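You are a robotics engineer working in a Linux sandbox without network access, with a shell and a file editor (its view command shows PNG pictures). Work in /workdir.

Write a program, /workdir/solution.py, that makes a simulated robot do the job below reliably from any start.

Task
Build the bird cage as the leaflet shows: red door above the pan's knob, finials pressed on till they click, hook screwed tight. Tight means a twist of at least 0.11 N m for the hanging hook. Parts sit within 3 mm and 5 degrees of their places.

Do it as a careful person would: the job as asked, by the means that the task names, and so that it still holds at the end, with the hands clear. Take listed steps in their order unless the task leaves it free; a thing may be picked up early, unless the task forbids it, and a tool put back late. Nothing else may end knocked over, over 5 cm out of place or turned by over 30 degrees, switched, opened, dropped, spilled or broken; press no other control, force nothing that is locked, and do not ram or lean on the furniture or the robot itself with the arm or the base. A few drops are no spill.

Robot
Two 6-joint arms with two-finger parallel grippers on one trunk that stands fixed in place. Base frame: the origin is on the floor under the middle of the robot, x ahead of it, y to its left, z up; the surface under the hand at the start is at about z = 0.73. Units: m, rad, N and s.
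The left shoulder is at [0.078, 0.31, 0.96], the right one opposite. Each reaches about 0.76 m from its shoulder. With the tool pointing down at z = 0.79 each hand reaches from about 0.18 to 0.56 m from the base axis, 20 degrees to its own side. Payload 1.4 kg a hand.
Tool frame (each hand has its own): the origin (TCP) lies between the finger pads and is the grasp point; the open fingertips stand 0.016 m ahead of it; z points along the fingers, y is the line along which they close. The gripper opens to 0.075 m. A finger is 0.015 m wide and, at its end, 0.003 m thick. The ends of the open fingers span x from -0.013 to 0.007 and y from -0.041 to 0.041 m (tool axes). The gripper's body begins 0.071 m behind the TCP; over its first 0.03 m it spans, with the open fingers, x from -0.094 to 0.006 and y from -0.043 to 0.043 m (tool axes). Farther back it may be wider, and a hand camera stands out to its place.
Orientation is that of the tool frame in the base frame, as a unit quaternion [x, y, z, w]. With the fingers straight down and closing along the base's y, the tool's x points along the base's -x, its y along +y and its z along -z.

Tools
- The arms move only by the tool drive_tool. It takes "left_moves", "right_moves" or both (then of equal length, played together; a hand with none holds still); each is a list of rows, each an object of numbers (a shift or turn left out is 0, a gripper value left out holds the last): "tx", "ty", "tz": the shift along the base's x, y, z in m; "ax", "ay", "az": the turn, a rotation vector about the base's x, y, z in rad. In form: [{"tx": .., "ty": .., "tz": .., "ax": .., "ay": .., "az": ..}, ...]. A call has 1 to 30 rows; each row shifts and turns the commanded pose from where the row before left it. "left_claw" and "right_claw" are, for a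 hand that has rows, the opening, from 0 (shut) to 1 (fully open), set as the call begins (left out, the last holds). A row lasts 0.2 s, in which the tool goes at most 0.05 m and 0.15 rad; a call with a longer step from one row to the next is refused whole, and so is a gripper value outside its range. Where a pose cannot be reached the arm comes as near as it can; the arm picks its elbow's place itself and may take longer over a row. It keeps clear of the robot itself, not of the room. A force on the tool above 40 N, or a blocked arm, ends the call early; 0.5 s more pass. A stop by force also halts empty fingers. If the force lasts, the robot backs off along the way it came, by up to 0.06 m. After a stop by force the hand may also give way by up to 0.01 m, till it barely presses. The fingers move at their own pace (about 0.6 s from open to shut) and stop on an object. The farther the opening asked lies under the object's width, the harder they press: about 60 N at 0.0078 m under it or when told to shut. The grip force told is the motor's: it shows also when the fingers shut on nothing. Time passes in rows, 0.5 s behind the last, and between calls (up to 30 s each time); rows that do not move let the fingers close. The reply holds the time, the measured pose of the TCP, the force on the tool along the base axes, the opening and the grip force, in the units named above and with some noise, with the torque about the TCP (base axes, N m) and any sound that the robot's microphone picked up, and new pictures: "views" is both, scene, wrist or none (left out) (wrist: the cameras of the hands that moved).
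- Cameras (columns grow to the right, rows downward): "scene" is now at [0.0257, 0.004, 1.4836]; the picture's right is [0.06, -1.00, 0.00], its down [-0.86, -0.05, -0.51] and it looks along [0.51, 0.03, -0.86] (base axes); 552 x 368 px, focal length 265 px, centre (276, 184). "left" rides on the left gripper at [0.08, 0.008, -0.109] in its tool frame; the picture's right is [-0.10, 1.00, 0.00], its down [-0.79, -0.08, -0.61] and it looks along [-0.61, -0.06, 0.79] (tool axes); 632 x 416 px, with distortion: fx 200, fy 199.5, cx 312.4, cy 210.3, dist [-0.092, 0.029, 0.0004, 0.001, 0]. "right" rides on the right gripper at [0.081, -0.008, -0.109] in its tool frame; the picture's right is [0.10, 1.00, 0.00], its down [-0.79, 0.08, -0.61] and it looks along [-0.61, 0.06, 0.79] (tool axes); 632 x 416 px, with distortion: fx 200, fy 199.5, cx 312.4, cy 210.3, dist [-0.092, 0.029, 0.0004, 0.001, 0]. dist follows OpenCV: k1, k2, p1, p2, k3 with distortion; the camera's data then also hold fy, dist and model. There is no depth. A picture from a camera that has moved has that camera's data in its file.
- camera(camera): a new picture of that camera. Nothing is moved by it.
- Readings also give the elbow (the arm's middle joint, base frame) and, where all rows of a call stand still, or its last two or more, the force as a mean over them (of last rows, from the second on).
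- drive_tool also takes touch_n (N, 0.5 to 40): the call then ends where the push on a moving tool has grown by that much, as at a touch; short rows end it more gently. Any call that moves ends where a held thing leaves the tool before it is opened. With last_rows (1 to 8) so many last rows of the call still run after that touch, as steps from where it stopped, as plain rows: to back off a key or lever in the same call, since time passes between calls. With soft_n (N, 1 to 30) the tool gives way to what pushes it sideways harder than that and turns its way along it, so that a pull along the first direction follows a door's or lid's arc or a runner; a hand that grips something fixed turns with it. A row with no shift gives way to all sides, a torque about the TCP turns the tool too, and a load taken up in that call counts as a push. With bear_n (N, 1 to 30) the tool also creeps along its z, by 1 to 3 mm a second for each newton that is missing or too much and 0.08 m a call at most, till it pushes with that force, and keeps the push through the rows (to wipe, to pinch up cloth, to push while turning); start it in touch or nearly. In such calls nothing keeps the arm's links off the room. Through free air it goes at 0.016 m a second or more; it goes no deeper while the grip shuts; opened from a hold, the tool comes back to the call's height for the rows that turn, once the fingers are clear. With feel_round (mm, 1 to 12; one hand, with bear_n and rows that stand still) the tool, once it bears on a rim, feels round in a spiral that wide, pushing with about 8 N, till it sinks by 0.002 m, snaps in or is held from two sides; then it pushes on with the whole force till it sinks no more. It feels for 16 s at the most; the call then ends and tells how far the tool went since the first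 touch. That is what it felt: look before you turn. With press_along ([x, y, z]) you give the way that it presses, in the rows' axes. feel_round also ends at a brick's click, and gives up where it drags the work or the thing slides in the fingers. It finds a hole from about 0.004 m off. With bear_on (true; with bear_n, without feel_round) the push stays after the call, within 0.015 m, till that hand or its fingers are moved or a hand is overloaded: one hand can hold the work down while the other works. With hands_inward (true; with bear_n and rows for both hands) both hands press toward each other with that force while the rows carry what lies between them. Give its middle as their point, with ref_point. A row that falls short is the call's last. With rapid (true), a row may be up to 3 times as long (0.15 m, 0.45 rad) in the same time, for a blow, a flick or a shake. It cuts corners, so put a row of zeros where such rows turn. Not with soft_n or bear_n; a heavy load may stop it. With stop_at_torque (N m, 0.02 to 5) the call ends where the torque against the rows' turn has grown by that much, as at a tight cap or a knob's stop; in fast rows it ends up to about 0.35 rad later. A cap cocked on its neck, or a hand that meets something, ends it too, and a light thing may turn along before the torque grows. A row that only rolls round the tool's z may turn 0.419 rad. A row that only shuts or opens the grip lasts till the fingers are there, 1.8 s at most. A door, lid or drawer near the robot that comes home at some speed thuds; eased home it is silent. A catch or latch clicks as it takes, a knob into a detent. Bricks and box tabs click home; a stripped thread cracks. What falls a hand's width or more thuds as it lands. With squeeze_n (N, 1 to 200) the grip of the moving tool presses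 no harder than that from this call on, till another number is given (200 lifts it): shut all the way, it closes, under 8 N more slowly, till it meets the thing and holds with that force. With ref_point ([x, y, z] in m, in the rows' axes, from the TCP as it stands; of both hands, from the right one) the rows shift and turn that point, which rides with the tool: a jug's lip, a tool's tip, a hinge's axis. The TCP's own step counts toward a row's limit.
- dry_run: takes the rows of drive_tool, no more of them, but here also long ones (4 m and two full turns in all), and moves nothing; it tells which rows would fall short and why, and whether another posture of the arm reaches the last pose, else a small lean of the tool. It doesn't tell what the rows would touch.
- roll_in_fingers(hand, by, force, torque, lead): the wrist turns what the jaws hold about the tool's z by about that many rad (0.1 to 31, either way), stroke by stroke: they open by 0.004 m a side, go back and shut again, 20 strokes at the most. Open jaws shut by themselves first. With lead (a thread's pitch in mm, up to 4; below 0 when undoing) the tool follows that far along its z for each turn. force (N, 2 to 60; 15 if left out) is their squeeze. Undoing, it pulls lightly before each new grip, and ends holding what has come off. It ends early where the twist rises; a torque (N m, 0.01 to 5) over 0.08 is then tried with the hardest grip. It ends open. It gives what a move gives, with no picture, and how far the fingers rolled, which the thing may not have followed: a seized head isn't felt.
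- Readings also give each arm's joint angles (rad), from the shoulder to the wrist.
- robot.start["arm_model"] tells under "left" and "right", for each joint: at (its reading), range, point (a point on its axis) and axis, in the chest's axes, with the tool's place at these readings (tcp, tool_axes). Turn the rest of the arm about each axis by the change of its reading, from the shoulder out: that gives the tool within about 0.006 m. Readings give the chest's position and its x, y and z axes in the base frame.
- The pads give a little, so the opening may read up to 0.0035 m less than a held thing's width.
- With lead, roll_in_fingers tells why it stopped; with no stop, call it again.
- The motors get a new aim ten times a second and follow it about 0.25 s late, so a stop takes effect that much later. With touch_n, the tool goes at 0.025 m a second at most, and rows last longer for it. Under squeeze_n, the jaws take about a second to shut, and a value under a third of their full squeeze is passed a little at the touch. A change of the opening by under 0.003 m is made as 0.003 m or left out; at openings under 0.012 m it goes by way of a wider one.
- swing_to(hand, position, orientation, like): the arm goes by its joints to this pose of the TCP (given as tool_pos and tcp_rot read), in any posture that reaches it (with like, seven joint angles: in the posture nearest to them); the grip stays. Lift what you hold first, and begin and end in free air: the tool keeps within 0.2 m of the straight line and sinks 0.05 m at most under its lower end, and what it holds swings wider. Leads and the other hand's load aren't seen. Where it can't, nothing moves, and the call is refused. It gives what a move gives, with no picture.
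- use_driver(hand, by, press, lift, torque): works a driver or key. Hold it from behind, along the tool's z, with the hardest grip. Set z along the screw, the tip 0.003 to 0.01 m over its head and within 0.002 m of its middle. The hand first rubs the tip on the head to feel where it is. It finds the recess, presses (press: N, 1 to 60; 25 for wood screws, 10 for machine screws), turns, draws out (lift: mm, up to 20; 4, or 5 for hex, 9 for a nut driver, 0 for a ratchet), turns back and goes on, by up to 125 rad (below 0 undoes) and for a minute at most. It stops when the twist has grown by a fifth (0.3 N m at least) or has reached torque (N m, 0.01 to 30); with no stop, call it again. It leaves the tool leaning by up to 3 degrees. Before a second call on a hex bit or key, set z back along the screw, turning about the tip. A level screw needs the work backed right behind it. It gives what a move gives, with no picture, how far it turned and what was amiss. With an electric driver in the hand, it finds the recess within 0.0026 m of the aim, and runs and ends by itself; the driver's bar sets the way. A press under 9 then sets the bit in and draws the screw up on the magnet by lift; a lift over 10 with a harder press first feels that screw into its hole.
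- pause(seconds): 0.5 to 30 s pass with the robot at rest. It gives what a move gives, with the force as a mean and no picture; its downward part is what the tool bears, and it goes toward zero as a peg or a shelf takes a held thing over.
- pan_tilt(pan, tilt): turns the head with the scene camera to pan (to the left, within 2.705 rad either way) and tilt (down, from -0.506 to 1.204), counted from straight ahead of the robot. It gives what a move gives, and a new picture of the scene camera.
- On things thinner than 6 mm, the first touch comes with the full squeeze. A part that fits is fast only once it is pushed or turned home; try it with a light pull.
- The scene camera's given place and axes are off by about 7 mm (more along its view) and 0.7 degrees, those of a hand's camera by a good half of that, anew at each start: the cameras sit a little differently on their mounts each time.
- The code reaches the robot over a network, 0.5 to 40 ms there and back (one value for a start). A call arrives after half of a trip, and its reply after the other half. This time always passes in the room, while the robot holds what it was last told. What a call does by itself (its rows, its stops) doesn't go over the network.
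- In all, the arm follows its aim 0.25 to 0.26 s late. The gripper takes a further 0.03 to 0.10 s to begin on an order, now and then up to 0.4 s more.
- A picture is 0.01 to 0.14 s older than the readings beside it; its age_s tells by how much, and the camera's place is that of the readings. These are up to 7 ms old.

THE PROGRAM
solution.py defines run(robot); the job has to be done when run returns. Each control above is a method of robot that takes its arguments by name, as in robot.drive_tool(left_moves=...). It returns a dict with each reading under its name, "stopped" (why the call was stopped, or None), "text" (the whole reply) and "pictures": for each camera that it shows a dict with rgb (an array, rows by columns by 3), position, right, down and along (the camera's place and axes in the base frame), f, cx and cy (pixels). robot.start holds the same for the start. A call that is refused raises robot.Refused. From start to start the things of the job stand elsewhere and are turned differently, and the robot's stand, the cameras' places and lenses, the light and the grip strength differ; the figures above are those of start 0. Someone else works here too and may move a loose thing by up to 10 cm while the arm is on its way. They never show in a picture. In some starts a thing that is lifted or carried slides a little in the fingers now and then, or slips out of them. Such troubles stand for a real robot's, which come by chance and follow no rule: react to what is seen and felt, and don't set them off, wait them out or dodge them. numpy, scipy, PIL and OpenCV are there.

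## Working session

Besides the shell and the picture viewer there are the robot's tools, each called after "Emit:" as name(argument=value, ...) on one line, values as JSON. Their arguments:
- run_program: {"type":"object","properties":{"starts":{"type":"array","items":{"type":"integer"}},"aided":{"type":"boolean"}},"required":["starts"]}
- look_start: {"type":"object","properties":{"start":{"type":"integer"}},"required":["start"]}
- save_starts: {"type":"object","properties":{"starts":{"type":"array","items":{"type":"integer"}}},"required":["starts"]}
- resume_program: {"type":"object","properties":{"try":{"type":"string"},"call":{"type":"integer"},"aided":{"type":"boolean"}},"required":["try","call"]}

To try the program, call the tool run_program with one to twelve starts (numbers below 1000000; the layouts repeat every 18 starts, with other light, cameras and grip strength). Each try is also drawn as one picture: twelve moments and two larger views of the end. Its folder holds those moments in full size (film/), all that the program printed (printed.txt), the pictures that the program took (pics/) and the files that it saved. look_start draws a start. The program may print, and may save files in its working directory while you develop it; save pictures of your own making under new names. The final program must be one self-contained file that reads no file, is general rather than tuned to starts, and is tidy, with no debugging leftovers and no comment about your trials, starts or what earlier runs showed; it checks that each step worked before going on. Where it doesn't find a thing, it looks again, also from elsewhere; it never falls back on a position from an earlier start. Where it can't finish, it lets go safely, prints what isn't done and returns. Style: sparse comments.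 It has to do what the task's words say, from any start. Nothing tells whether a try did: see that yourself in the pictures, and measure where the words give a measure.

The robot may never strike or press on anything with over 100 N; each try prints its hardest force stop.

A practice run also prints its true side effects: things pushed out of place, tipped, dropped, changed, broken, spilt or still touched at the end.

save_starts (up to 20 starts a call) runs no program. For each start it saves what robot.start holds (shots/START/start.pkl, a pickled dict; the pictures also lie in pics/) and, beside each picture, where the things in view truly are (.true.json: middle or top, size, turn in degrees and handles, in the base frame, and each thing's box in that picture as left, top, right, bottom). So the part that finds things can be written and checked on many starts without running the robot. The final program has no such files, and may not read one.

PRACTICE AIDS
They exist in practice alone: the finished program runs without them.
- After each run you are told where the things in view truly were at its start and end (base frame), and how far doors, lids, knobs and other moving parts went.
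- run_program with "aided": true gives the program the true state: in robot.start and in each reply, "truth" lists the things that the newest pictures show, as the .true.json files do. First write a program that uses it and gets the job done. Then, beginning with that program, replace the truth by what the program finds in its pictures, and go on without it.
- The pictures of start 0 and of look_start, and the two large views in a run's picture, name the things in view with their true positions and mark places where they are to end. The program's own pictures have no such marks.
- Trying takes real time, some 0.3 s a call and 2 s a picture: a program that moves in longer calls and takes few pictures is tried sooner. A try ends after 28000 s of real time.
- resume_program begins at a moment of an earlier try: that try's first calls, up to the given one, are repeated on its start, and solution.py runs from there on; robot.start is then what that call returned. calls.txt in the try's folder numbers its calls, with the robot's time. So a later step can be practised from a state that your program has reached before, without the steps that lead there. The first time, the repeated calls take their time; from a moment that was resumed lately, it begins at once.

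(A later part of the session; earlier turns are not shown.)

```bash
cd /workdir && cat src/e_world.py src/f_find.py
```

```text
# ---------------------------------------------------------------- what is known about the scene

TABLE_Z = 0.73


class Thing:
    """A pose relative to a parent; its uncertainty sits in the world's covariance."""

    def __init__(self, world, kind, parent, local, sd):
        self.world, self.kind, self.parent, self.local = world, kind, parent, local
        self.slots = world.enlist(self, sd)
        self.points, self.fit = 0, 0.0
        self.seated = self.astray = self.sought = False
        self.home, self.votes, self.turned, self.stuck = None, {}, 0, 0

    @property
    def pose(self):
        return self.local if self.parent is None else self.parent.pose @ self.local

    @property
    def in_hand(self):
        return isinstance(self.parent, Linkage)

    def jacobian(self):
        J = np.zeros((6, len(self.world.cov))) if self.parent is None else adjoint(inv(self.local)) @ self.parent.jacobian()
        J[:, self.slots] += np.eye(6)
        return J

    def nudge(self, step):
        self.local = self.local @ twist(step)

    def rides_on(self, other):
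        return self is other or (isinstance(self.parent, Thing) and self.parent.rides_on(other)) or self.parent is other


class Linkage:
    """Where a hand truly is: each joint has an unknown offset, gain, sag and a small wandering error."""

    WANDER = 0.003

    def __init__(self, world, start, side):
        self.world, self.side, self.chain = world, side, Chain(start, side)
        sag = (0, 0.002, 0.003, 0.01, 0.01, 0.01)
        self.slots = world.enlist(self, np.r_[np.full(6, 0.035), np.full(6, 0.012), sag, np.full(6, self.WANDER)])
        self.errors = np.zeros((4, 6))
        self.q, self.width = None, OPEN_WIDTH
        self.load = 0.0

    def read(self, reply):
        q = self.chain.joints(reply[self.side + '_joint angles'])
        T = self.chain.tool(q)
        J = T[:3, :3] @ self.chain.jacobian(q)[:3]
        q = q + J.T @ np.linalg.solve(J @ J.T + 0.02 * np.eye(3), reply[self.side + '_tool_pos'] - T[:3, 3])
        if self.q is not None:
            kept = np.exp(-np.linalg.norm(q - self.q) / 1.2)
            wander, cov = self.slots[18:], self.world.cov
            self.errors[3] *= kept
            cov[wander] *= kept
            cov[:, wander] *= kept
            cov[wander, wander] += (1 - kept ** 2) * self.WANDER ** 2
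        self.q, self.width = q, reply[self.side + '_gripper_width']

    def terms(self, q):
        return np.array([np.ones(6), q - (0, 0.4, 1.8, 0.4, 0, 0), self.chain.gravity(q, self.load), np.ones(6)])

    def true_joints(self, q):
        return q + (self.terms(q) * self.errors).sum(0)

    def bias(self, Q):
        """Quick estimate of the errors at many postures."""
        return self.true_joints(self.q) - self.q + (Q - self.q) * self.errors[1]

    def reach(self, T):
        """Readings at which the tool is about at these poses."""
        Q = self.chain.solve(T)
        return Q - self.bias(Q)

    def aim(self, T):
        q = self.reach(T)
        return q + self.chain.solve(T) - self.true_joints(q)

    @property
    def pose(self):
        return self.chain.tool(self.true_joints(self.q))

    def jacobian(self):
        J = np.zeros((6, len(self.world.cov)))
        J[:, self.slots] = np.tile(self.chain.jacobian(self.true_joints(self.q)), 4) * self.terms(self.q).ravel()
        return J

    def nudge(self, step):
        self.errors += step.reshape(4, 6)

    def bodies(self):
        T, points, _ = self.chain.frames(self.true_joints(self.q))
        fingers = [(mesh, T @ shift(0, s * self.width / 2, 0)) for mesh, s in zip(FINGER_MESHES, SIGNS)]
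        links = [(LINK_MESH, pose(Rotation.align_vectors([b - a], [UP])[0].as_matrix(), a)) for a, b in zip(points[1:3], points[2:4])]
        return fingers + [(PALM_MESH, T)] + links


class World:
    """One Kalman filter over the arms, the cameras and the things, fed by edges in the pictures."""

    def __init__(self, start):
        self.cov, self.nodes, self.things, self.fences = np.zeros((0, 0)), [], [], []
        self.berth = 0.0
        self.table = Thing(self, None, None, shift(0, 0, TABLE_Z), spread(0, 0, 4, 0.1, 0.1, 0))
        self.head = Thing(self, None, None, EYE, np.zeros(6))
        self.cameras = {'scene': Thing(self, None, self.head, EYE, spread(5, 5, 8, 0.6, 0.6, 0.6))}
        self.arms = {side: Linkage(self, start, side) for side in ('left', 'right')}
        for side, arm in self.arms.items():
            arm.read(start)
            mount = inv(arm.pose) @ Picture(side, start['pictures'][side]).read
            self.cameras[side] = Thing(self, None, arm, mount, spread(2.5, 2.5, 4.2, 0.4, 0.4, 0.4))

    def enlist(self, node, sd):
        n = len(self.cov)
        self.cov = np.pad(self.cov, (0, len(sd)))
        self.cov[n:, n:] = np.diag(np.square(sd))
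        self.nodes.append(node)
        return np.arange(n, n + len(sd))

    def add(self, kind, parent, local, sd):
        self.things.append(Thing(self, kind, parent, local, sd))
        return self.things[-1]

    def of_kind(self, *kinds):
        return [t for t in self.things if t.kind in kinds]

    def nudge(self, step):
        for node in self.nodes:
            node.nudge(step[node.slots])

    def relative(self, thing, other):
        """Pose of a thing in another's frame, and its Jacobian as a twist in the thing's own frame."""
        M = inv(other.pose) @ thing.pose
        return M, thing.jacobian() - adjoint(inv(M)) @ other.jacobian()

    def attach(self, thing, parent):
        thing.local, J = self.relative(thing, parent)
        thing.parent = parent
        self.cov[thing.slots] = J @ self.cov
        self.cov[:, thing.slots] = self.cov @ J.T

    def reframe(self, thing, change):
        """Gives a thing a new frame, such as one turned round, without changing what is known."""
        A = adjoint(inv(change))
        thing.local = thing.local @ change
        self.cov[thing.slots] = A @ self.cov[thing.slots]
        self.cov[:, thing.slots] = self.cov[:, thing.slots] @ A.T

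    def put(self, thing, parent, local, sd):
        thing.parent, thing.local = parent, local
        self.cov[thing.slots] = self.cov[:, thing.slots] = 0
        self.shake(thing, sd)

    def shake(self, thing, sd, about=EYE):
        root = adjoint(about) * sd
        self.cov[np.ix_(thing.slots, thing.slots)] += root @ root.T

    def measure(self, H, residual, sd):
        K = self.cov @ H.T @ np.linalg.inv(H @ self.cov @ H.T + np.diag(np.square(sd)))
        self.nudge(K @ residual)
        self.cov -= K @ H @ self.cov

    def tie(self, thing, other, wanted, sd, about=EYE):
        """Takes as known, within sd at the frame 'about' on the thing, that it has this pose in the other's frame."""
        M, J = self.relative(thing, other)
        self.measure(adjoint(inv(about)) @ J, untwist(inv(M @ about) @ wanted @ about), sd)

    def doubt(self, thing, other, about=EYE):
        H = adjoint(inv(about)) @ self.relative(thing, other)[1]
        return np.sqrt(np.maximum(np.diag(H @ self.cov @ H.T), 0))

    def camera_pose(self, pic):
        if pic.camera == 'scene':
            self.head.local = pic.read
        return self.cameras[pic.camera].pose

    def bodies(self, pic):
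        """Everything that may show in a picture: the things, then the fingers beside the camera, then the rest."""
        arms = sorted(self.arms.values(), key=lambda arm: arm.side != pic.camera)
        view = inv(self.camera_pose(pic))
        found = [(t.kind.mesh, t.pose) for t in self.things] + arms[0].bodies() + arms[1].bodies()
        return [(mesh, view @ M) for mesh, M in found]

    def outline(self, pic, spacing, only=None):
        """Edge points, and for each body the Jacobian of its twist in the camera's frame."""
        camera, n = self.cameras[pic.camera], len(self.things)
        nodes = self.things + ([] if pic.camera == 'scene' else [camera.parent] * 2)
        wanted = range(len(nodes)) if only is None else [self.things.index(t) for t in only]
        outline = Outline(pic, self.bodies(pic), wanted, spacing)
        outline.usable = (outline.body < n) | outline.step
        shown, outline.slot = np.unique(outline.body, return_inverse=True)
        outline.nodes = [nodes[k] for k in shown]
        view, moved = inv(camera.pose), camera.jacobian()
        outline.frames = [view @ node.pose for node in outline.nodes]
        outline.H = np.array([adjoint(M) @ node.jacobian() - moved for node, M in zip(outline.nodes, outline.frames)])
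        return outline

    def match(self, pic, done, spacing, search):
        """One round of fitting. 'done' is the correction made so far from this picture; the new total is returned."""
        o = self.outline(pic, spacing)
        if len(o.uv) < 20:
            return done, None
        H = o.H.reshape(-1, len(self.cov))
        S = H @ self.cov @ H.T
        for k, M in enumerate(o.frames):
            flaw = adjoint(M) * spread(0.25, 0.25, 0.25, 0.1, 0.1, 0.1)
            S[6 * k:6 * k + 6, 6 * k:6 * k + 6] += flaw @ flaw.T
        root = np.linalg.cholesky(S + 1e-12 * np.eye(len(S)))
        A = np.zeros((len(o.uv), len(S)))
        for k in range(len(o.nodes)):
            A[o.slot == k] = o.gain[o.slot == k] @ root[6 * k:6 * k + 6]
        z = np.linalg.solve(root, H @ done)
        reach = np.percentile(np.linalg.norm(A, axis=1), 90)
        o.scan(np.clip(3 * reach + 3, 6, 60) if search else 6)
        o.offset += (A @ z)[:, None]
        if search and reach > 1.5:
            z = o.search(A, 1000 if reach < 5 else 5000)
        else:
            z = o.settle(A, z, (2.5, 2, 1.5, 1.2, 1))
        gain = self.cov @ np.linalg.solve(root, H).T
        self.nudge(gain @ z - done)
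        weight = o.pull(A @ z, 1.0)[1]
        o.information, o.state_gain = (A.T * weight / 2.0 ** 2) @ A, gain
        o.agreement = o.agree(A @ z)
        return gain @ z, o

    def see(self, pic, watch=()):
        """Updates all poses from a picture. Watched things may have been knocked or may have slipped."""
        done, o = self.match(pic, np.zeros(len(self.cov)), 6, True)
        for thing in watch:
            done = self.follow(pic, thing, done)
        for _ in range(4):
            before = done
            done, o = self.match(pic, done, 3.5, False)
            if o is None or np.abs((o.gain * (o.H @ (done - before))[o.slot]).sum(1)).max() < 2:
                break
        for thing in self.things:
            thing.points, thing.fit = 0, 0.0
        if o is None:
            return
        eye = np.eye(len(o.information))
        self.cov -= o.state_gain @ (eye - np.linalg.inv(eye + o.information)) @ o.state_gain.T
        self.cov = (self.cov + self.cov.T) / 2
        for k, node in enumerate(o.nodes):
            if isinstance(node, Thing):
                node.points, node.fit = (o.slot == k).sum(), o.agreement[o.slot == k].mean()

    def try_out(self, pic, thing, root):
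        """Which of a thing's edge points are found where it is, and which at the best place within a spread; the step to there."""
        o = self.outline(pic, 4, [t for t in self.things if t.rides_on(thing)])
        if len(o.uv) < 25:
            return np.zeros(1), np.zeros(1), np.zeros(6)
        A = o.gain @ adjoint(inv(self.camera_pose(pic)) @ thing.pose) @ root
        o.scan(np.clip(3 * np.linalg.norm(A, axis=1).max(), 6, 40))
        z = o.search(A, 1500)
        return o.agree(0 * A[:, 0]), o.agree(A @ z), root @ z

    def follow(self, pic, thing, done):
        """Tests whether a thing sits markedly better a little way off, and if so moves it there."""
        if thing.in_hand:
            about, sd = pose(None, inv(thing.local)[:3, 3]), spread(2.5, 2.5, 3, 4, 4, 4)
        elif thing.parent.kind is BASE and thing.kind is not PAN:
            about, sd = EYE, spread(3, 3, 6, 2, 2, 3)
        else:
            about, sd = pose(thing.pose[:3, :3].T), spread(6, 6, 1, 0.7, 0.7, 4)
        still, moved, step = self.try_out(pic, thing, adjoint(about) * sd)
        done = done.copy()
        loose = thing.in_hand and room_for(apply(thing.pose, thing.kind.points), self.things, thing) > 0
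        if loose and still.mean() < 0.8 and len(still) > 40 and self.follow_slide(pic, thing, moved):
            done[thing.slots] = 0
        elif moved.mean() > still.mean() + 0.08 + 0.8 / np.sqrt(len(moved)):
            self.shake(thing, sd, about)
            thing.nudge(step)
            done[thing.slots] += step
        return done

    def follow_slide(self, pic, thing, nearby):
        """The same for a held thing that may have sunk and swung a long way between the pads."""
        before, down = thing.local, unit(thing.parent.pose[2, :3] * (-1, 0, -1))
        sd, found = spread(4, 0.7, 4, 0.7, 3.5, 0.7), []
        for drop, swing in product(range(0, 29, 7), range(-16, 17, 8)):
            thing.local = pose(ry(swing), drop * MM * down) @ before
            _, agree, step = self.try_out(pic, thing, adjoint(inv(before)) * sd)
            found.append(((agree - 0.5).sum() - 0.1 * (drop + abs(swing)), agree.mean(), thing.local @ twist(step)))
        votes, share, local = max(found, key=lambda f: f[0])
        change = untwist(local @ inv(before))
        slid = (share > 0.65 and votes > (nearby - 0.5).sum() + 0.7 * np.sqrt(len(nearby))
                and (change[:3] @ down > 0.005 or abs(change[4]) > np.radians(5)))
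        if slid: log('slide', thing.kind.name, pic.camera, len(nearby), '%.2f %.1f -> %.2f %.1f' % (nearby.mean(), (nearby - 0.5).sum(), share, votes), mmdeg(change))
        thing.local = local if slid else before
        if slid:
            self.shake(thing, sd, inv(local))
        return slid


# ---------------------------------------------------------------- finding things on the table

class Pattern:
    """Coloured points on a thing and on what it holds, and points around it where its main colour must end."""

    def __init__(self, members):
        self.members = members
        kind, upright = members[0][0], tilt_of(members[0][1]) < 45
        self.turns = kind.turns if upright else 1
        rng = np.random.default_rng(0)
        corners = np.concatenate([apply(M, k.mesh.corners) for k, M in self.members])
        low, high = corners.min(0), corners.max(0)
        points, stuffs, slopes = [], [], []
        for azimuth in range(45, 360, 90):
            eye = pose(rz(azimuth) @ rx(170 if kind is RACK else 155)) @ shift(0, 0, -1)
            seen = apply(inv(eye), corners)
            seen = seen[:, :2] / seen[:, 2:]
            xy = rng.uniform(seen.min(0), seen.max(0), (1500, 2))
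            depth, _, stuff, normal = cast(xy, [(k.mesh, inv(eye) @ M) for k, M in self.members])
            points.append(apply(eye, np.c_[xy, np.ones(len(xy))] * depth[:, None]))
            stuffs.append(stuff)
            slopes.append(normal @ eye[2, :3])
        points, stuffs, slopes = map(np.concatenate, (points, stuffs, slopes))
        if kind is CUP and not upright:
            stuffs = np.where((stuffs == CHINA) & (slopes > 0.6) & (points[:, 2] > 0.02), IVORY, ANY)
        elif kind in (CUP, RACK):
            stuffs[points[:, 2] < high[2] - (0.0005 if kind is CUP else 0.012)] = ANY
        present = [s for s in np.unique(stuffs) if s not in (ANY, SLATE) and (stuffs == s).sum() > 8]
        share = np.sqrt([(stuffs == s).sum() for s in present])
        pick = np.concatenate([rng.choice(np.flatnonzero(stuffs == s), int(n)) for s, n in zip(present, 100 * share / share.sum())])
        main = present[share.argmax()]
        own = points[stuffs == main]
        around = np.c_[rng.uniform(low[:2] - 0.03, high[:2] + 0.03, (2000, 2)), np.zeros(2000)]
        gap = cdist(around[:, :2], own[:1500, :2]).min(1)
        around = around[(gap > 0.008) & (gap < (0.04 if kind is RACK else 0.02))][:50]
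        around[:, 2] = np.percentile(own[:, 2], 80)
        order = rng.permutation(len(pick) + len(around))
        self.points = np.r_[points[pick], around][order]
        self.stuff = np.r_[stuffs[pick], np.full(len(around), main)][order]
        self.outside = order >= len(pick)
        self.size = np.linalg.norm(high[:2] - low[:2]) / 2


class Finder:
    """Searches a picture for a pattern: on the bare table, or also on top of other things if the part was dropped."""

    def __init__(self, world, pic, dropped=False):
        self.world, self.pic, self.dropped = world, pic, dropped
        self.view = inv(world.camera_pose(pic))
        self.ground = world.table.pose
        scale = pic.f[0] / (1.15 * (world.camera_pose(pic)[2, 3] - TABLE_Z))
        tone = tones(cv2.GaussianBlur(pic.rgb, (0, 0), 0.7))
        light, chroma = np.ascontiguousarray(tone[..., 2]), tone[..., 0] + 1j * tone[..., 1]

        def bump(size):
            side = min(2 * int(size * scale / 2) + 3, 61)
            return cv2.morphologyEx(light, cv2.MORPH_TOPHAT, cv2.getStructuringElement(cv2.MORPH_ELLIPSE, (side, side)))

        grey = np.clip(2 - np.abs(chroma) / 0.15, 0, 1)
        self.maps = np.zeros((len(COLOUR_TABLE),) + light.shape, np.float32)
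        for stuff in (WOOD, CANE, BRASS, BEECH):
            pure = complex(*COLOURS[stuff][:2])
            self.maps[stuff] = np.clip(np.abs(chroma) / abs(pure) / 0.4 - 0.3, 0, 1) * np.exp(-(np.angle(chroma / pure) / 0.45) ** 4)
        self.maps[CHINA] = grey * np.clip(bump(0.014) / 0.25 - 0.15, 0, 1)
        around = cv2.medianBlur(np.clip(128 + 64 * light, 0, 255).astype(np.uint8), min(2 * int(0.05 * scale) + 3, 91)) / 64 - 2
        self.maps[IVORY] = grey * np.clip(np.minimum(bump(0.05), light - around) / 0.3 - 0.4, 0, 1)
        self.maps[STEEL] = grey * np.clip((-tone[..., 0] - tone[..., 1]) / 0.08, 0, 1)
        self.maps[:, [0, -1]] = self.maps[:, :, [0, -1]] = 0

    def unexplained(self, others):
        """The colour maps without what the arms hide and what other things account for."""
        bodies = [(t.kind.mesh, t.pose) for t in others] + [b for arm in self.world.arms.values() for b in arm.bodies()]
        maps = self.maps.copy()
        for family in ([WOOD, CANE, BRASS, BEECH], [CHINA, IVORY, STEEL]):
            mask = np.zeros(maps.shape[1:], np.uint8)
            for mesh, M in bodies:
                quads = apply(self.view @ M, mesh.quads[np.isin(mesh.stuff, family + [BLACK, ANY])])
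                for quad in np.rint(self.pic.project(quads[quads[..., 2].min(1) > 0.01])).astype(np.int32):
                    cv2.fillConvexPoly(mask, quad, 1)
            maps[family] = np.minimum(maps[family], 1 - 0.85 * cv2.dilate(mask, np.ones((3, 3))))
        return maps

    def colour_score(self, pattern, places, count, maps):
        M = self.view @ self.ground
        P, stuff, outside = pattern.points[:count].astype(np.float32), pattern.stuff[:count], pattern.outside[:count]
        label = np.where(outside, -1, stuff)
        groups = (label[:, None] == np.unique(label)).astype(np.float32)
        scores = []
        for part in np.array_split(places.astype(np.float32), len(places) // 8000 + 1):
            x, y, z, yaw = part.T[..., None]
            c, s = np.cos(np.radians(yaw)), np.sin(np.radians(yaw))
            Q = np.stack([x + c * P[:, 0] - s * P[:, 1], y + s * P[:, 0] + c * P[:, 1], z + P[:, 2]], -1)
            uv = np.clip(np.rint(self.pic.project(apply(M, Q))), 0, self.pic.size - 1).astype(int)
            value = maps[stuff, uv[..., 1], uv[..., 0]]
            value = np.where(outside, 1 - (value if self.dropped else self.maps[stuff, uv[..., 1], uv[..., 0]]), value)
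            scores.append(np.exp(np.log(value @ (groups / groups.sum(0)) + 0.03) @ groups.mean(0)))
        return np.concatenate(scores)

    def footing(self, low, high, step, others):
        """Points of a grid, within a rectangle and within the picture, on which a thing could stand."""
        grid = np.stack(np.meshgrid(np.arange(low[0], high[0], step), np.arange(low[1], high[1], step), [0]), -1).reshape(-1, 3)
        top = np.zeros(len(grid))
        for thing in others:
            kind, M = thing.kind, inv(self.ground) @ thing.pose
            over = (np.abs(apply(inv(M), grid)[:, None] - kind.centres) < kind.halves + 0.008)[..., :2].all(2)
            top = np.maximum(top, (over * (M[2, 3] + kind.centres[:, 2] + kind.halves[:, 2])).max(1))
        grid = np.r_[grid, (grid + top[:, None] * UP)[top > 0]] if self.dropped else grid[top == 0]
        P = apply(self.ground, grid)
        usable = [self.pic.inside(self.pic.project(apply(self.view, P)))] + [fence.distance(P) > 0 for fence in self.world.fences[2:]]
        return grid[np.all(usable, 0)]

    def candidates(self, pattern, low, high, others, yaws, keep=10):
        """Best places by colour."""
        fine = self.unexplained(others)
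        coarse = np.array([cv2.blur(cv2.dilate(m, np.ones((3, 3))), (3, 3)) for m in fine])
        step, turns = np.clip(pattern.size / 7, 0.003, 0.011), pattern.turns
        grid = self.footing(low, high, step, others)
        if not len(grid):
            return []
        if yaws is None or not turns:
            yaws = np.arange(0, 360 / turns, 10) if turns else [0]
        places = np.concatenate([np.c_[grid, np.full(len(grid), yaw)] for yaw in yaws])
        places = places[np.argsort(-self.colour_score(pattern, places, 30, coarse))[:8000]]
        rng, jitter = np.random.default_rng(0), np.array([step, step, 0, 10 * (turns > 0)]) / 2
        for scale, count, maps in ((1, 800, coarse), (0.6, 400, fine), (0.3, 400, fine)):
            places = places[np.argsort(-self.colour_score(pattern, places, None, maps))]
            cells = np.unique(np.floor(places / (jitter * 2 + 1e-9)), axis=0, return_index=True)[1]
            places = places[np.sort(cells)[:count]]
            places = np.r_[places, np.repeat(places, 6, 0) + rng.normal(size=(6 * len(places), 4)) * jitter * scale]
        scores, found = self.colour_score(pattern, places, None, fine), []
        while len(found) < keep and scores.max() > 0.3:
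            k = scores.argmax()
            found.append((scores[k], self.ground @ pose(rz(places[k, 3]), places[k, :3])))
            scores[(np.linalg.norm(places[:, :2] - places[k, :2], axis=1) < 0.015) & (np.abs(wrap(places[:, 3] - places[k, 3])) < 12)] = 0
        return found

    def edge_score(self, members, X):
        """Share of the edges that are found, after settling the pose on them."""
        sd = spread(4, 4, 1.5, 4, 4, 5) if self.dropped else spread(4, 4, 0.5, 0.2, 0.2, 3)
        share = 0.0
        for scale in (1, 0.4):
            o = Outline(self.pic, [(k.mesh, self.view @ X @ M) for k, M in members], range(len(members)), 2)
            if len(o.uv) < 12:
                return 0.0, X
            A = o.gain @ adjoint(self.view @ X) * sd * scale
            o.scan(np.clip(3 * np.linalg.norm(A, axis=1).max(), 4, 30))
            z = o.search(A, 600)
            share, X = o.agree(A @ z).mean(), X @ twist(z * sd * scale)
        return share, X

    def find(self, pattern, low, high, others, yaws=None):
        """Score of the likeliest place, and the pose of the pattern's first member there."""
        found = [(0.0, None, 0, 0)]
        for colour, X in self.candidates(pattern, low, high, others, yaws):
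            edges, X = self.edge_score(pattern.members, X)
            found.append(((colour + edges) / 2, X @ pattern.members[0][1], colour, edges))
        return max(found, key=lambda f: f[0])
```

```bash
cd /workdir && cat src/g_plan.py src/h_hand.py src/i_grip.py
```

```text
# ---------------------------------------------------------------- keeping clear

FAR = 0.04
NO_POINTS = np.zeros((0, 3))
JOINT_SPAN = np.array([0.5, 0.45, 0.4, 0.25, 0.2, 0.12])
TRUNK = Kind('trunk', box(0, 1, 0, 1, 0, 1, ANY), [(-300, 172, -450, 450, 0, 930), (-100, 80, -60, 60, 900, 1600)], 1)


def link_balls(points):
    """Balls along the upper arm, forearm and wrist; points as Chain.frames gives them."""
    S, E, P, W = (points[..., k, :] for k in (1, 2, 3, 4))
    centres = [S + t * (E - S) for t in (0.1, 0.4, 0.7, 1)] + [E + t * (P - E) for t in (0.25, 0.5, 0.75, 1)] + [W]
    return np.stack(centres, -2), np.array([0.06, 0.06, 0.06, 0.06, 0.055, 0.05, 0.05, 0.05, 0.047])


def load_points(world, arm):
    """Points on whatever a hand carries, in the tool frame."""
    loads = [apply(inv(arm.pose) @ t.pose, t.kind.points) for t in world.things if t.rides_on(arm)]
    return np.concatenate(loads + [NO_POINTS])


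def gaps_to(P, things, itself):
    """Distance of each point, up to FAR, from all things but one."""
    gaps = np.full(len(P), FAR)
    for other in things:
        if other is not itself:
            local = apply(inv(other.pose), P)
            near = np.maximum(other.kind.low - local, local - other.kind.high).max(1) < gaps
            gaps[near] = np.minimum(gaps[near], other.kind.distance(local[near]))
    return gaps


def room_for(P, things, itself):
    return gaps_to(P, things, itself).min()


class Space:
    """Clearance of one arm from the things, the fences around them, the trunk and the other arm."""

    def __init__(self, world, arm, width, skip=(), load=None, alone=False):
        self.arm, self.floor, self.berth = arm, inv(world.table.pose)[2], world.berth
        obstacles = [(t.kind, t.pose) for t in world.things if t not in skip and not t.rides_on(arm)]
        obstacles += [(kind, EYE) for kind in world.fences] + [(TRUNK, shift(world.berth, 0, world.berth))]
        self.obstacles = [(kind, inv(M), bounds(apply(M, list(product(*zip(kind.low, kind.high)))))) for kind, M in obstacles]
        load = load_points(world, arm) if load is None else load
        self.balls = np.r_[hand_balls(width), np.c_[load, np.zeros(len(load))]]
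        self.other = None
        if not alone:
            other = next(a for a in world.arms.values() if a is not arm)
            self.avoid(other, other.q, other.width)

    def avoid(self, other, q, width):
        T, points, _ = other.chain.frames(other.true_joints(q))
        hand, (links, radii) = hand_balls(width), link_balls(points)
        radii = np.r_[hand[:, 3], radii]
        self.other = np.r_[apply(T, hand[:, :3]), links], radii + (0.02 + self.berth) * (radii > 0)

    def clearance(self, Q):
        Q = np.atleast_2d(Q)
        T, points, _ = self.arm.chain.frames(Q + self.arm.bias(Q))
        links, link_radii = link_balls(points)
        P = np.concatenate([self.balls[:, :3] @ T[:, :3, :3].transpose(0, 2, 1) + T[:, None, :3, 3], links[:, 3:]], 1)
        radius = np.tile(np.r_[self.balls[:, 3], link_radii[3:]], len(Q))
        P = P.reshape(-1, 3)
        gap = np.minimum(P @ self.floor[:3] + self.floor[3] - radius, FAR)
        columns = P.T.copy()

        def close_to(low, high):
            return np.flatnonzero(np.maximum(low[:, None] - columns, columns - high[:, None]).max(0) < gap + radius)

        for kind, M, limits in self.obstacles:
            if len(near := close_to(*limits)):
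                gap[near] = np.minimum(gap[near], kind.distance(apply(M, P[near])) - radius[near])
        if self.other is not None:
            centres, radii = self.other
            near = close_to(*bounds(np.r_[centres - radii[:, None], centres + radii[:, None]]))
            for part in np.array_split(near, len(near) // 4000 + 1):
                gap[part] = np.minimum(gap[part], (cdist(P[part], centres) - radii).min(1) - radius[part])
        return gap.reshape(len(Q), -1).min(1)

    def path(self, start, goal, margin=0.022):
        """Postures that lead from start to goal, by a roadmap whose edges are checked only when needed."""
        ends = np.array([start, goal])
        tight, widening = self.clearance(ends) - 0.002, 0.15

        def free(Q):
            away = np.linalg.norm((Q[:, None] - ends) * JOINT_SPAN, axis=2)
            return self.clearance(Q) >= np.minimum((tight + widening * away).min(1), margin)

        def edge_free(a, b):
            Q = np.linspace(a, b, 3 + int(np.linalg.norm((b - a) * JOINT_SPAN) / 0.012))
            return free(Q[2::4] if len(Q) > 8 else Q[1:2]).all() and free(Q).all()

        def shortened(Q):
            k = next(k for k in range(len(Q) - 1, 0, -1) if k == 1 or edge_free(Q[0], Q[k]))
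            return [Q[k]] + (shortened(Q[k:]) if k < len(Q) - 1 else [])

        if edge_free(start, goal):
            return [goal]
        rng = np.random.default_rng(0)
        exits = [self.arm.reach(moved(T, d * unit(up * UP - back * T[:3, 2] * (1, 1, flat))))
                 for T in (self.arm.chain.tool(self.arm.true_joints(q)) for q in ends)
                 for d in (0.03, 0.06, 0.1) for up, back, flat in ((1, 0, 1), (1, 1, 1), (0, 1, 1), (0.01, 1, 0))]
        for count, size, widening, power in ((150, 0.6, 0.15, 1), (200, 0.6, 0.03, 2), (500, 1.0, 0.03, 3), (1200, 1.6, 0.015, 3)):
            mix = np.clip(rng.uniform(-0.5, 1.5, (count, 1)), 0, 1)
            T = self.arm.chain.tool(start + mix * (goal - start))
            T[:, :3, 3] += size * rng.normal((-0.03, 0, 0.13), (0.07, 0.07, 0.1), (count, 3))
            T[:, :3, :3] = Rotation.from_rotvec(size * rng.normal(0, 0.3, (count, 3))).as_matrix() @ T[:, :3, :3]
            Q = np.r_[exits, np.clip(self.arm.chain.solve(T), JOINT_LOW + 0.1, JOINT_HIGH - 0.1)]
            Q = Q[joint_room(Q) > 0]
            Q = np.r_[ends, Q[free(Q)]]
            cost, checked = cdist(Q * JOINT_SPAN, Q * JOINT_SPAN) ** power + 0.05 ** power, set()
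            for _ in range(count // 3):
                total, before = dijkstra(cost, indices=0, return_predecessors=True)
                if not np.isfinite(total[1]):
                    break
                route = [1]
                while route[0]:
                    route.insert(0, before[route[0]])
                for a, b in zip(route, route[1:]):
                    if (a, b) not in checked and not edge_free(Q[a], Q[b]):
                        cost[a, b] = cost[b, a] = np.inf
                        break
                    checked.add((a, b))
                else:
                    return shortened(Q[route])
        return None


class Floor:
    """Where the base can be slid to between the other things, on a grid of places and turns."""

    CELL = 0.002

    def __init__(self, world, base, front, ignored=()):
        free = np.ones((500, 500), np.uint8)
        obstacles = [(t.kind, t.pose) for t in world.things if not (t.rides_on(base) or t in ignored or t.in_hand)]
        for kind, M in obstacles + [(kind, EYE) for kind in world.fences]:
            for centre, half in zip(kind.centres, kind.halves):
                cv2.fillConvexPoly(free, cv2.convexHull(self.cells(apply(M, centre + half * list(product(SIGNS, repeat=3))))), 0)
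        self.field = cv2.distanceTransform(free, cv2.DIST_L2, 5) * self.CELL
        points = np.concatenate([apply(inv(base.pose) @ t.pose, t.kind.points) for t in world.things if t.rides_on(base)])
        hull = cv2.convexHull(points[:, :2].astype(np.float32))[:, 0]
        rim = [np.linspace(a, b, 2 + int(np.linalg.norm(b - a) / 0.012)) for a, b in zip(hull, np.roll(hull, 1, 0))]
        self.rim, self.front, self.here = np.pad(np.concatenate(rim), ((0, 0), (0, 1))), front, base.pose

    def cells(self, P):
        return np.clip(np.rint((P[..., :2] + (0, 0.5)) / self.CELL), 0, 499).astype(np.int32)

    def room(self, P):
        """Least distance of some points from the other things."""
        column, line = np.moveaxis(self.cells(P), -1, 0)
        return self.field[line, column].min(-1)

    def gap(self, B):
        overhang = self.front - 0.015 - apply(B, QUARTERS * BASE.high)[:, 0].min()
        return min(self.room(apply(B, self.rim)), -overhang)

    def explore(self):
        """Poses that the base can reach with some room around it, as (effort, node), the easiest first."""
        x, y, z = self.here[:3, 3]
        xs, ys = np.arange(37, 70) / 100, np.arange(-20, 26) / 100
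        places = np.stack(np.meshgrid(xs, ys, [z], indexing='ij'), -1).reshape(-1, 1, 3)
        turns, gaps = np.arange(0, 360, 7.5), []
        for yaw in turns:
            nearest = places[:, 0, 0] + (QUARTERS * BASE.high @ rz(yaw).T)[:, 0].min()
            gaps.append(np.minimum(self.room(places + self.rim @ rz(yaw).T), nearest + 0.015 - self.front))
        self.nodes = np.array([(*place[0], yaw) for yaw in turns for place in places])
        self.gaps = np.concatenate(gaps)
        index = np.arange(len(self.nodes)).reshape(len(turns), len(xs), len(ys))
        start = index[round(yaw_of(self.here) / 7.5) % len(turns), np.abs(xs - x).argmin(), np.abs(ys - y).argmin()]
        pairs = [(index, np.roll(index, 1, 0)), (index[:, 1:], index[:, :-1]), (index[..., 1:], index[..., :-1])]
        a, b = np.concatenate([np.reshape(pair, (2, -1)) for pair in pairs], 1)
        gap = np.minimum(self.gaps[a], self.gaps[b])
        keep = gap >= min(0.002, self.gaps[start])
        graph = coo_matrix((1 + (0.012 / np.maximum(gap[keep], 0.001)) ** 2, (a[keep], b[keep])), (index.size,) * 2)
        effort, self.before = dijkstra(graph, False, start, return_predecessors=True)
        return [(effort[k], k) for k in np.argsort(effort) if effort[k] < 3000 and self.gaps[k] > 0.012]

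    def pose(self, node):
        return pose(rz(self.nodes[node, 3]), self.nodes[node, :3])

    def route(self, node):
        """Poses at short intervals along a straightened way to a node."""
        path = [node]
        while self.before[path[0]] >= 0:
            path.insert(0, self.before[path[0]])
        route = [self.here]
        while len(path) > 1 or len(route) == 1:
            for k in range(len(path) - 1, -1, -1):
                way = [between(route[-1], self.pose(path[k]), t) for t in np.linspace(0, 1, k + 3)[1:]]
                if k <= 1 or min(map(self.gap, way)) >= min(self.gaps[path[:k + 1]].min(), 0.014) - 0.002:
                    break
            count = steps_between(route[-1], way[-1], 0.04, 0.27)
            route, path = route + [between(route[-1], way[-1], (i + 1) / count) for i in range(count)], path[k:]
        return route[1:]


# ---------------------------------------------------------------- moving a hand

ROW_KEYS = ('tx', 'ty', 'tz', 'ax', 'ay', 'az')
DEADBAND = np.array([2.6, 4.7, 3.8, 2.7, 4.0, 3.0]) * 1e-3


class Trouble(Exception):
    """A step has not worked."""


def row(shift=(0, 0, 0), turn=(0, 0, 0)):
    return dict(zip(ROW_KEYS, map(float, np.r_[shift, turn])))


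def row_between(A, B):
    return row(B[:3, 3] - A[:3, 3], rotvec(B[:3, :3] @ A[:3, :3].T))


def steps_between(A, B, step, turn):
    return 1 + int(max(np.linalg.norm(B[:3, 3] - A[:3, 3]) / step, np.linalg.norm(rotvec(B[:3, :3] @ A[:3, :3].T)) / turn))


class Rig:
    """The robot and the world as it is known."""

    def __init__(self, robot):
        self.robot, self.world = robot, World(robot.start)
        self.reply, self.heard = robot.start, ''

    def call(self, name, **arguments):
        try:
            self.reply = getattr(self.robot, name)(**arguments)
        except self.robot.Refused as refusal:
            raise Trouble(f'{name} was refused: {refusal}')
        self.heard += self.reply['text']
        for side, arm in self.world.arms.items():
            if side + '_joint angles' in self.reply:
                arm.read(self.reply)
        return self.reply

    def picture(self, camera):
        return Picture(camera, self.call('camera', camera=camera)['pictures'][camera])


class Hand:
    def __init__(self, rig, side):
        self.rig, self.side, self.world = rig, side, rig.world
        self.arm = self.world.arms[side]
        self.goal, self.lead, self.strain = self.arm.q.copy(), np.zeros(6), np.zeros(6)
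        self.force, self.torque = np.zeros((2, 3))
        self.picture = self.held = self.choice = None
        self.grip_width = 0.0

    @property
    def pose(self):
        return self.arm.pose

    @property
    def aimed(self):
        return self.arm.chain.tool(self.arm.true_joints(self.goal))

    def drive(self, rows, width=None, **options):
        """Plays rows; True if they ran to their end."""
        if width is not None:
            options[self.side + '_claw'] = float(np.clip(width / OPEN_WIDTH, 0, 1))
        for k in range(0, len(rows), 30):
            reply = self.rig.call('drive_tool', **{self.side + '_moves': rows[k:k + 30]}, views='none', **options)
            self.force, self.torque = (np.array(reply[self.side + key]) for key in ('_force', '_torque'))
            if self.held and self.arm.width < min(self.grip_width, self.choice.grips.width) - 0.003:
                self.lose()
            if 'would meet' in reply['text']:
                self.goal, self.world.berth = self.arm.q.copy(), self.world.berth + 0.012
                raise Trouble(f'the {self.side} arm came too near the robot')
            if reply['stopped'] or 'out of reach' in reply['text']:
                return False
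        return True

    def shut(self, squeeze=200):
        self.drive([row()], width=0, squeeze_n=squeeze)
        self.grip_width = self.arm.width

    def open(self, width):
        self.held, self.arm.load = None, 0.0
        self.drive([row()], width=width)

    def lose(self):
        thing, self.goal, self.strain = self.held, self.arm.q.copy(), np.zeros(6)
        self.world.attach(thing, self.world.table)
        thing.astray = True
        self.leave(self.choice)
        raise Trouble(f'the {thing.kind.name} slipped out')

    def leave(self, choice):
        """Opens the fingers and draws them away from a part."""
        self.open(choice.grips.opening)
        away = self.pose[:3, :3] @ choice.pose[:3, :3].T @ choice.away
        for distance in (0.045, 0.03, 0.015):
            with suppress(Trouble):
                return self.line(moved(self.pose, distance * away), step=0.01)

    def follow(self, Q, pauses=(), trust=1.0, push=None, **options):
        """Goes through postures, each a row apart. The command leads each joint by its friction.

        'trust' is the share of the remaining error that is put down to the arm and not to a touch.
        'push' are joint torques to build up on the way."""
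        goal, lead, command, rows = self.goal, self.lead, self.goal + self.lead + self.strain, []
        strain = np.zeros(6) if push is None else push / STIFFNESS
        Q = list(Q) + [Q[-1]] * int(np.abs(strain - self.strain).max() / 0.03 + 1 - len(Q))
        for k, (q, bent) in enumerate(zip(Q, np.linspace(self.strain, strain, len(Q) + 1)[1:])):
            goal, lead = q, np.clip(lead + 4 * (q - goal), -DEADBAND, DEADBAND)
            before, command = command, goal + lead + bent
            rows += [row_between(*self.arm.chain.tool([before, command]))] + [row()] * (k in pauses)
        done = self.drive(rows + [row()], **options)
        self.goal, self.lead, self.strain = goal + (trust if done else 1) * (self.arm.q - goal), lead, strain * done
        return done

    def go(self, goal, width=None, skip=()):
        """Travels to a posture along a clear path."""
        space = Space(self.world, self.arm, max(self.arm.width, width or 0), skip)
        corners = space.path(self.arm.q, goal) if joint_room(goal) > 0 else None
        if corners is None:
            raise Trouble(f'no clear way for the {self.side} hand')
        Q, pauses = [], []
        for a, b in zip([self.goal] + corners, corners):
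            fine = self.arm.chain.tool(np.linspace(a, b, 9))
            count = max(np.abs(b - a).max() / 0.16, np.linalg.norm(np.diff(fine[:, :3, 3], axis=0), axis=1).max() * 8 / 0.036,
                        max(np.linalg.norm(rotvec(A[:3, :3].T @ B[:3, :3])) for A, B in zip(fine, fine[1:])) * 8 / 0.12)
            Q += list(np.linspace(a, b, int(count) + 2)[1:])
            pauses.append(len(Q) - 1)
        if not self.follow(Q, pauses, width=width):
            raise Trouble(f'the {self.side} hand was stopped on its way')
        self.doubt_grip()

    def doubt_grip(self, times=1):
        """Allows for a held part having crept between the pads."""
        if self.held:
            self.world.shake(self.held, times * spread(0.8, 0, 0.8, 0, 1.5, 0), inv(self.held.local))

    def travel(self, T, **options):
        self.go(self.arm.aim(T), **options)

    def line(self, *goals, step=0.015, turn=0.08, force=None, point=(0, 0, 0), trust=0.4, **options):
        """Moves the tool on straight lines through some poses, and ends pushing with a force at a point of it."""
        Q = []
        for A, B in zip((self.aimed,) + goals, goals):
            count = steps_between(A, B, step, min(turn, 10 * step))
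            Q += [self.arm.aim(between(A, B, (k + 1) / count)) for k in range(count)]
        if joint_room(np.array(Q)).min() < -0.005:
            raise Trouble(f'out of reach for the {self.side} hand')
        if force is None:
            return self.follow(Q, trust=trust, **options)
        return self.follow(Q, trust=0, push=self.arm.chain.torques(Q[-1], force, point), **options)

    def look(self, *watch):
        self.picture = self.rig.picture(self.side)
        self.world.see(self.picture, watch)


# ---------------------------------------------------------------- ways to hold each part

CUP_SQUEEZE = 24


class Grips:
    """Tool poses in the frame of a part that is turned by 'rest'.

    Sizes in mm: the fingertips go one of the 'depths' below the spot between the pads."""

    def __init__(self, kind, spots, tilts, best_tilt, depths, width, lift, entry, gap=8, squeeze=200, flat=True, rest=rz(0), rolls=(0,)):
        self.width, self.opening = width * MM, (width + 2 * gap) * MM
        self.lift, self.entry, self.squeeze, self.flat = lift * MM, entry * MM, squeeze, flat
        balls, found = hand_balls(self.opening), []
        for spot, azimuths in spots:
            for azimuth, tilt, roll, depth in product(azimuths, tilts, rolls, np.atleast_1d(depths)):
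                s, c = np.sin(np.radians(tilt)), np.cos(np.radians(tilt))
                bite = (depth - 5.2 * abs(s)) / (c + 0.37 * abs(s))
                frame = at(*spot) @ pose(rest.T @ rz(azimuth) @ rx(roll))
                G = frame @ pose(ry(-tilt) @ DOWN) @ at(0.37 * bite - 1, 0, bite - 16)
                away = unit(rest[2] - G[:3, 2])
                room = min((kind.distance(apply(G, balls[:, :3]) + d * away) - balls[:, 3]).min() for d in (0, 0.02, 0.04))
                if room > 0.0004 and (kind is not HOOK or kind.distance(apply(G, pad_points(self.width))).min() > 0):
                    found.append((G, frame, away, 0.003 * abs(tilt - best_tilt) + 0.01 * (np.max(depths) - depth) + 0.001 * np.hypot(*spot[:2])))
        self.poses, self.frames, self.aways, self.costs = (np.array(a) for a in zip(*found))


def make_grips():
    around, ends, square = range(0, 360, 15), (0, 180), (0, 90, 180, 270)
    panel = dict(tilts=(15, 25, 35, 45, 55, 65), best_tilt=35, depths=(15, 23), width=5.8, lift=36, entry=125.5, gap=9)
    grips = {
        BASE: Grips(BASE, [((90 * s, y, 43), (90, 270)) for s in SIGNS for y in (-40, 0, 40)] + [((0, 71 * s, 36), ends) for s in SIGNS],
                    (0, 15, 30, 45, 55), 30, 5, 25, 0, 0),
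        PAN: Grips(PAN, [((x, -72.5, 13.4), ends) for x in (-45, -30, 30, 45)], (0, 10, 20, 30, 40, 50), 20, 8, 5.5, 45, 0, gap=7),
        GRATE: Grips(GRATE, [((40 * s, 0, 12.5), around) for s in SIGNS], (0, 15, 30, 45), 20, 5, 41.4, 45, 10.6, gap=7, flat=False),
        CUP: Grips(CUP, [((0, 0, 27), around)], (0, 15, 30, 45), 25, 12, 36, 45, 9, gap=7, squeeze=CUP_SQUEEZE, flat=False),
        POST: Grips(POST, [((0, 0, z), square) for z in (130, 150)], (20, 30, 40, 50, 60), 45, 16, 21.4, 48, 31.5, gap=7),
        PERCH: Grips(PERCH, [((x, 0, 0), ends) for x in (-20, 0, 20)], (10, 15, 20, 30, 40), 15, 7.5, 9.8, 40, 52, gap=7),
        ROOF: Grips(ROOF, [((0, 0, 42), around)], (0, 15, 30, 45), 25, 8, 27.8, 45, 21.5, flat=False),
        FINIAL: Grips(FINIAL, [((0, 0, 10), around)], (10, 20, 30, 40, 50), 15, 5.5, 17.8, 35, 13.5, gap=7, flat=False),
        HOOK: Grips(HOOK, [((0, 0, 10.5), (0, 180, -15, 15, 165, 195, -30, 30, 150, 210))], (20, 30, 40, 0), 25, 6, 26, 35, 11, gap=10,
                    flat=False),
    }
    for kind in (SHORT, LONG, DOOR):
        stiles = [((s * (kind.high[0] / MM - 5), 0, 100), [90 + 90 * s]) for s in SIGNS]
        grips[kind] = Grips(kind, [((x, 0, 132), ends) for x in (-50, -36, -24, -12, 0, 12, 24, 36, 50)] + stiles, **panel)
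    return grips


def grips_across(kind, roll):
    """Grips for a part that lies on its side, rolled so far about its axis."""
    if kind is PERCH:
        return Grips(kind, [((x, 0, 0), (0, 180)) for x in range(-75, 76, 25)], range(-30, 51, 10), 15, 3.3, 9.8, 40, 52, gap=7)
    heights, depth, width = {CUP: ([17], 8, 34.5), FINIAL: ([8], 5.5, 17.8), HOOK: ([9], 7, 26), POST: (range(50, 161, 25), 7, 21.4)}[kind]
    return Grips(kind, [((0, 0, z), (0, 180)) for z in heights], range(-50, 51, 5), 0, depth, width, 45, 0,
                 squeeze=CUP_SQUEEZE if kind is CUP else 200, rest=ry(90) @ rz(roll))


def pushes(thing):
    """Ways to push a lying part along or across itself: poses of the shut hand, and for some strokes their shift and the part's way."""
    X, P = thing.pose, apply(thing.pose, thing.kind.points)
    middle, sizes, heading = cv2.minAreaRect(P[:, :2].astype(np.float32))
    for quarter in range(4):
        frame = pose(rz(heading + 90 * quarter), (*middle, P[:, 2].min() + 0.25 * np.ptp(P[:, 2])))
        deep, wide = np.roll(sizes, quarter) / 2
        for side in (-1, 0, 1) if wide > 4 * deep else [0]:
            spots = apply(inv(X) @ frame, [(-deep - gap, 0.75 * side * wide, 0) for gap in (0.009, 0.02)]) / MM
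            poke = Grips(thing.kind, [(spot, range(0, 360, 30)) for spot in spots], (-15, 5, 25, 45), 15, 0, 0, 0, 0, gap=0,
                         rest=X[:3, :3], rolls=(-40, -20, 0, 20, 40))
            pivot = frame @ shift(0, -0.45 * side * wide, 0)
            for stroke in (0.025, 0.05, 0.08):
                ways = [pose(rz(-side * np.degrees(np.arctan(d / 1.2 / wide))), (d * (not side), 0, 0)) for d in np.linspace(0, stroke, 5)]
                yield poke, (stroke + 0.008) * frame[:3, 0], [pivot @ M @ inv(pivot) @ X for M in ways]


class Choice:
    """One hand, one grip and one of the equivalent seats."""

    def __init__(self, hand, grips, index, seat, score):
        self.hand, self.grips, self.seat, self.score = hand, grips, seat, score
        self.pose, self.frame, self.away = grips.poses[index], grips.frames[index], grips.aways[index]

    @cached_property
    def balls(self):
        """Centres and radii of balls that cover the hand as it comes to the part."""
        balls = hand_balls(self.grips.opening)
        return np.concatenate([apply(moved(self.pose, d * self.away), balls[:, :3]) for d in (0, 0.025)]), np.tile(balls[:, 3], 2)

    def leaves_room(self, other):
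        (P, r), (Q, s) = self.balls, other.balls
        return (cdist(P, Q) - r[:, None] - s - (0.02 + self.hand.world.berth) * (s > 0)).min() > 0.008

    def has_slid(self, thing):
        return (np.abs(untwist(thing.local @ self.pose)) > spread(5, 5, 5, 5, 5, 5)).any()

    def as_held(self, thing):
        """This grip alone, as the part now sits in it."""
        grips, G = copy(self.grips), inv(thing.local) if self.has_slid(thing) else self.pose
        grips.poses, grips.frames, grips.aways, grips.costs = (np.array([a]) for a in (G, self.frame, self.away, 0))
        return grips


def choices(hand, thing, grips, sources, targets, push=0.0, enough=20):
    """Grips for carrying a part through some poses, the best first.

    'sources' are the poses of the part where it is taken, from its resting place on. 'targets' lists
    (seat, poses) in the same way for every place it may go to, from the final pose outward.
    A hand that holds the part already is left with its grip."""
    least_room, least_gap = 0.03, 0.0008
    if hand.held is thing and not sources:
        grips, least_room, least_gap = hand.choice.as_held(thing), 0, 1e-5

    def postures(poses):
        T = np.array([X @ grips.poses for X in poses])
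        away = grips.aways @ poses[0][:3, :3].T
        return hand.arm.reach(np.r_[T, [moved(T[0], d * away) for d in (0.02, 0.05)]])

    skip = [t for t in hand.world.things if t.rides_on(thing)]
    space = Space(hand.world, hand.arm, grips.opening, skip, pad_points(grips.width), alone=True)
    taking = postures(sources) if sources else None
    leaving = [postures(poses) for _, poses in targets]
    room = np.array([joint_room(np.r_[Q, Q[:1] + hand.arm.chain.torques(Q[:1], -push * UP) / STIFFNESS]).min(0) for Q in leaving])
    if sources:
        room = np.minimum(room, joint_room(taking).min(0))
    rough = np.where(room > least_room, np.minimum(room, 0.25) - grips.costs, -np.inf)
    found, gaps = [], {}
    for target, index in zip(*np.unravel_index(np.argsort(-rough, axis=None), rough.shape)):
        if len(found) >= enough or not np.isfinite(rough[target, index]):
            break
        if index not in gaps:
            gaps[index] = space.clearance(taking[:, index]).min() if sources else FAR
        if gaps[index] > least_gap:
            both = np.array([gaps[index], space.clearance(leaving[target][:, index]).min()])
            if both.min() > least_gap:
                score = rough[target, index] + 0.15 * np.log(np.minimum(both, 0.012) / 0.012).sum()
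                found.append(Choice(hand, grips, index, targets[target][0], score))
    return sorted(found, key=lambda c: -c.score)


def choose(hands, *task, **options):
    return max((c for hand in hands for c in choices(hand, *task, **options)[:1]), key=lambda c: c.score, default=None)


def choose_relay(firsts, seconds, thing):
    """One of the first grips, one of the second and a pose at which a part can change from the one to the other; or None."""
    places = np.array([pose(rz(yaw), (x, y, z - thing.kind.high[2])) for x in (0.3, 0.35, 0.4, 0.45, 0.5) for y in (-0.06, 0, 0.06)
                       for z in (0.9, 1.0, 1.06, 1.12) for yaw in range(0, 360, 15)])
    world, found = thing.world, []

    @cache
    def postures(c):
        Q = c.hand.arm.reach(np.array([moved(places @ c.pose, d * places[:, :3, :3] @ c.away) for d in (0, 0.025, 0.05)]))
        return Q, joint_room(Q).min(0)

    free = np.array([room_for(apply(X, thing.kind.points[::3]), world.things, thing) > 0.035 for X in places])
    pairs = sorted(product(firsts, seconds), key=lambda pair: -pair[0].score - pair[1].score)
    for a, b in islice((pair for pair in pairs if pair[0].leaves_room(pair[1])), 150):
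        room = np.minimum(postures(a)[1], postures(b)[1]) * free
        score = np.minimum(room, 0.25) + a.score + b.score - 0.2 * places[:, 2, 3]
        found += [(score[k], a, b, k) for k in np.argsort(-score)[:60] if room[k] > 0.05]
    for _, a, b, k in sorted(found, key=lambda f: -f[0])[:3000]:
        Qa, Qb, opening = postures(a)[0][:, k], postures(b)[0][:, k], a.grips.opening
        if Space(world, a.hand.arm, opening, [thing], NO_POINTS, alone=True).clearance(Qa[0])[0] > 0.035:
            taking = Space(world, b.hand.arm, opening, [thing], NO_POINTS, alone=True)
            if taking.clearance(Qb).min() > 0.03:
                taking.avoid(a.hand.arm, Qa[0], opening)
                if taking.clearance(Qb).min() > 0.008:
                    return a, b, places[k]
    return None
```

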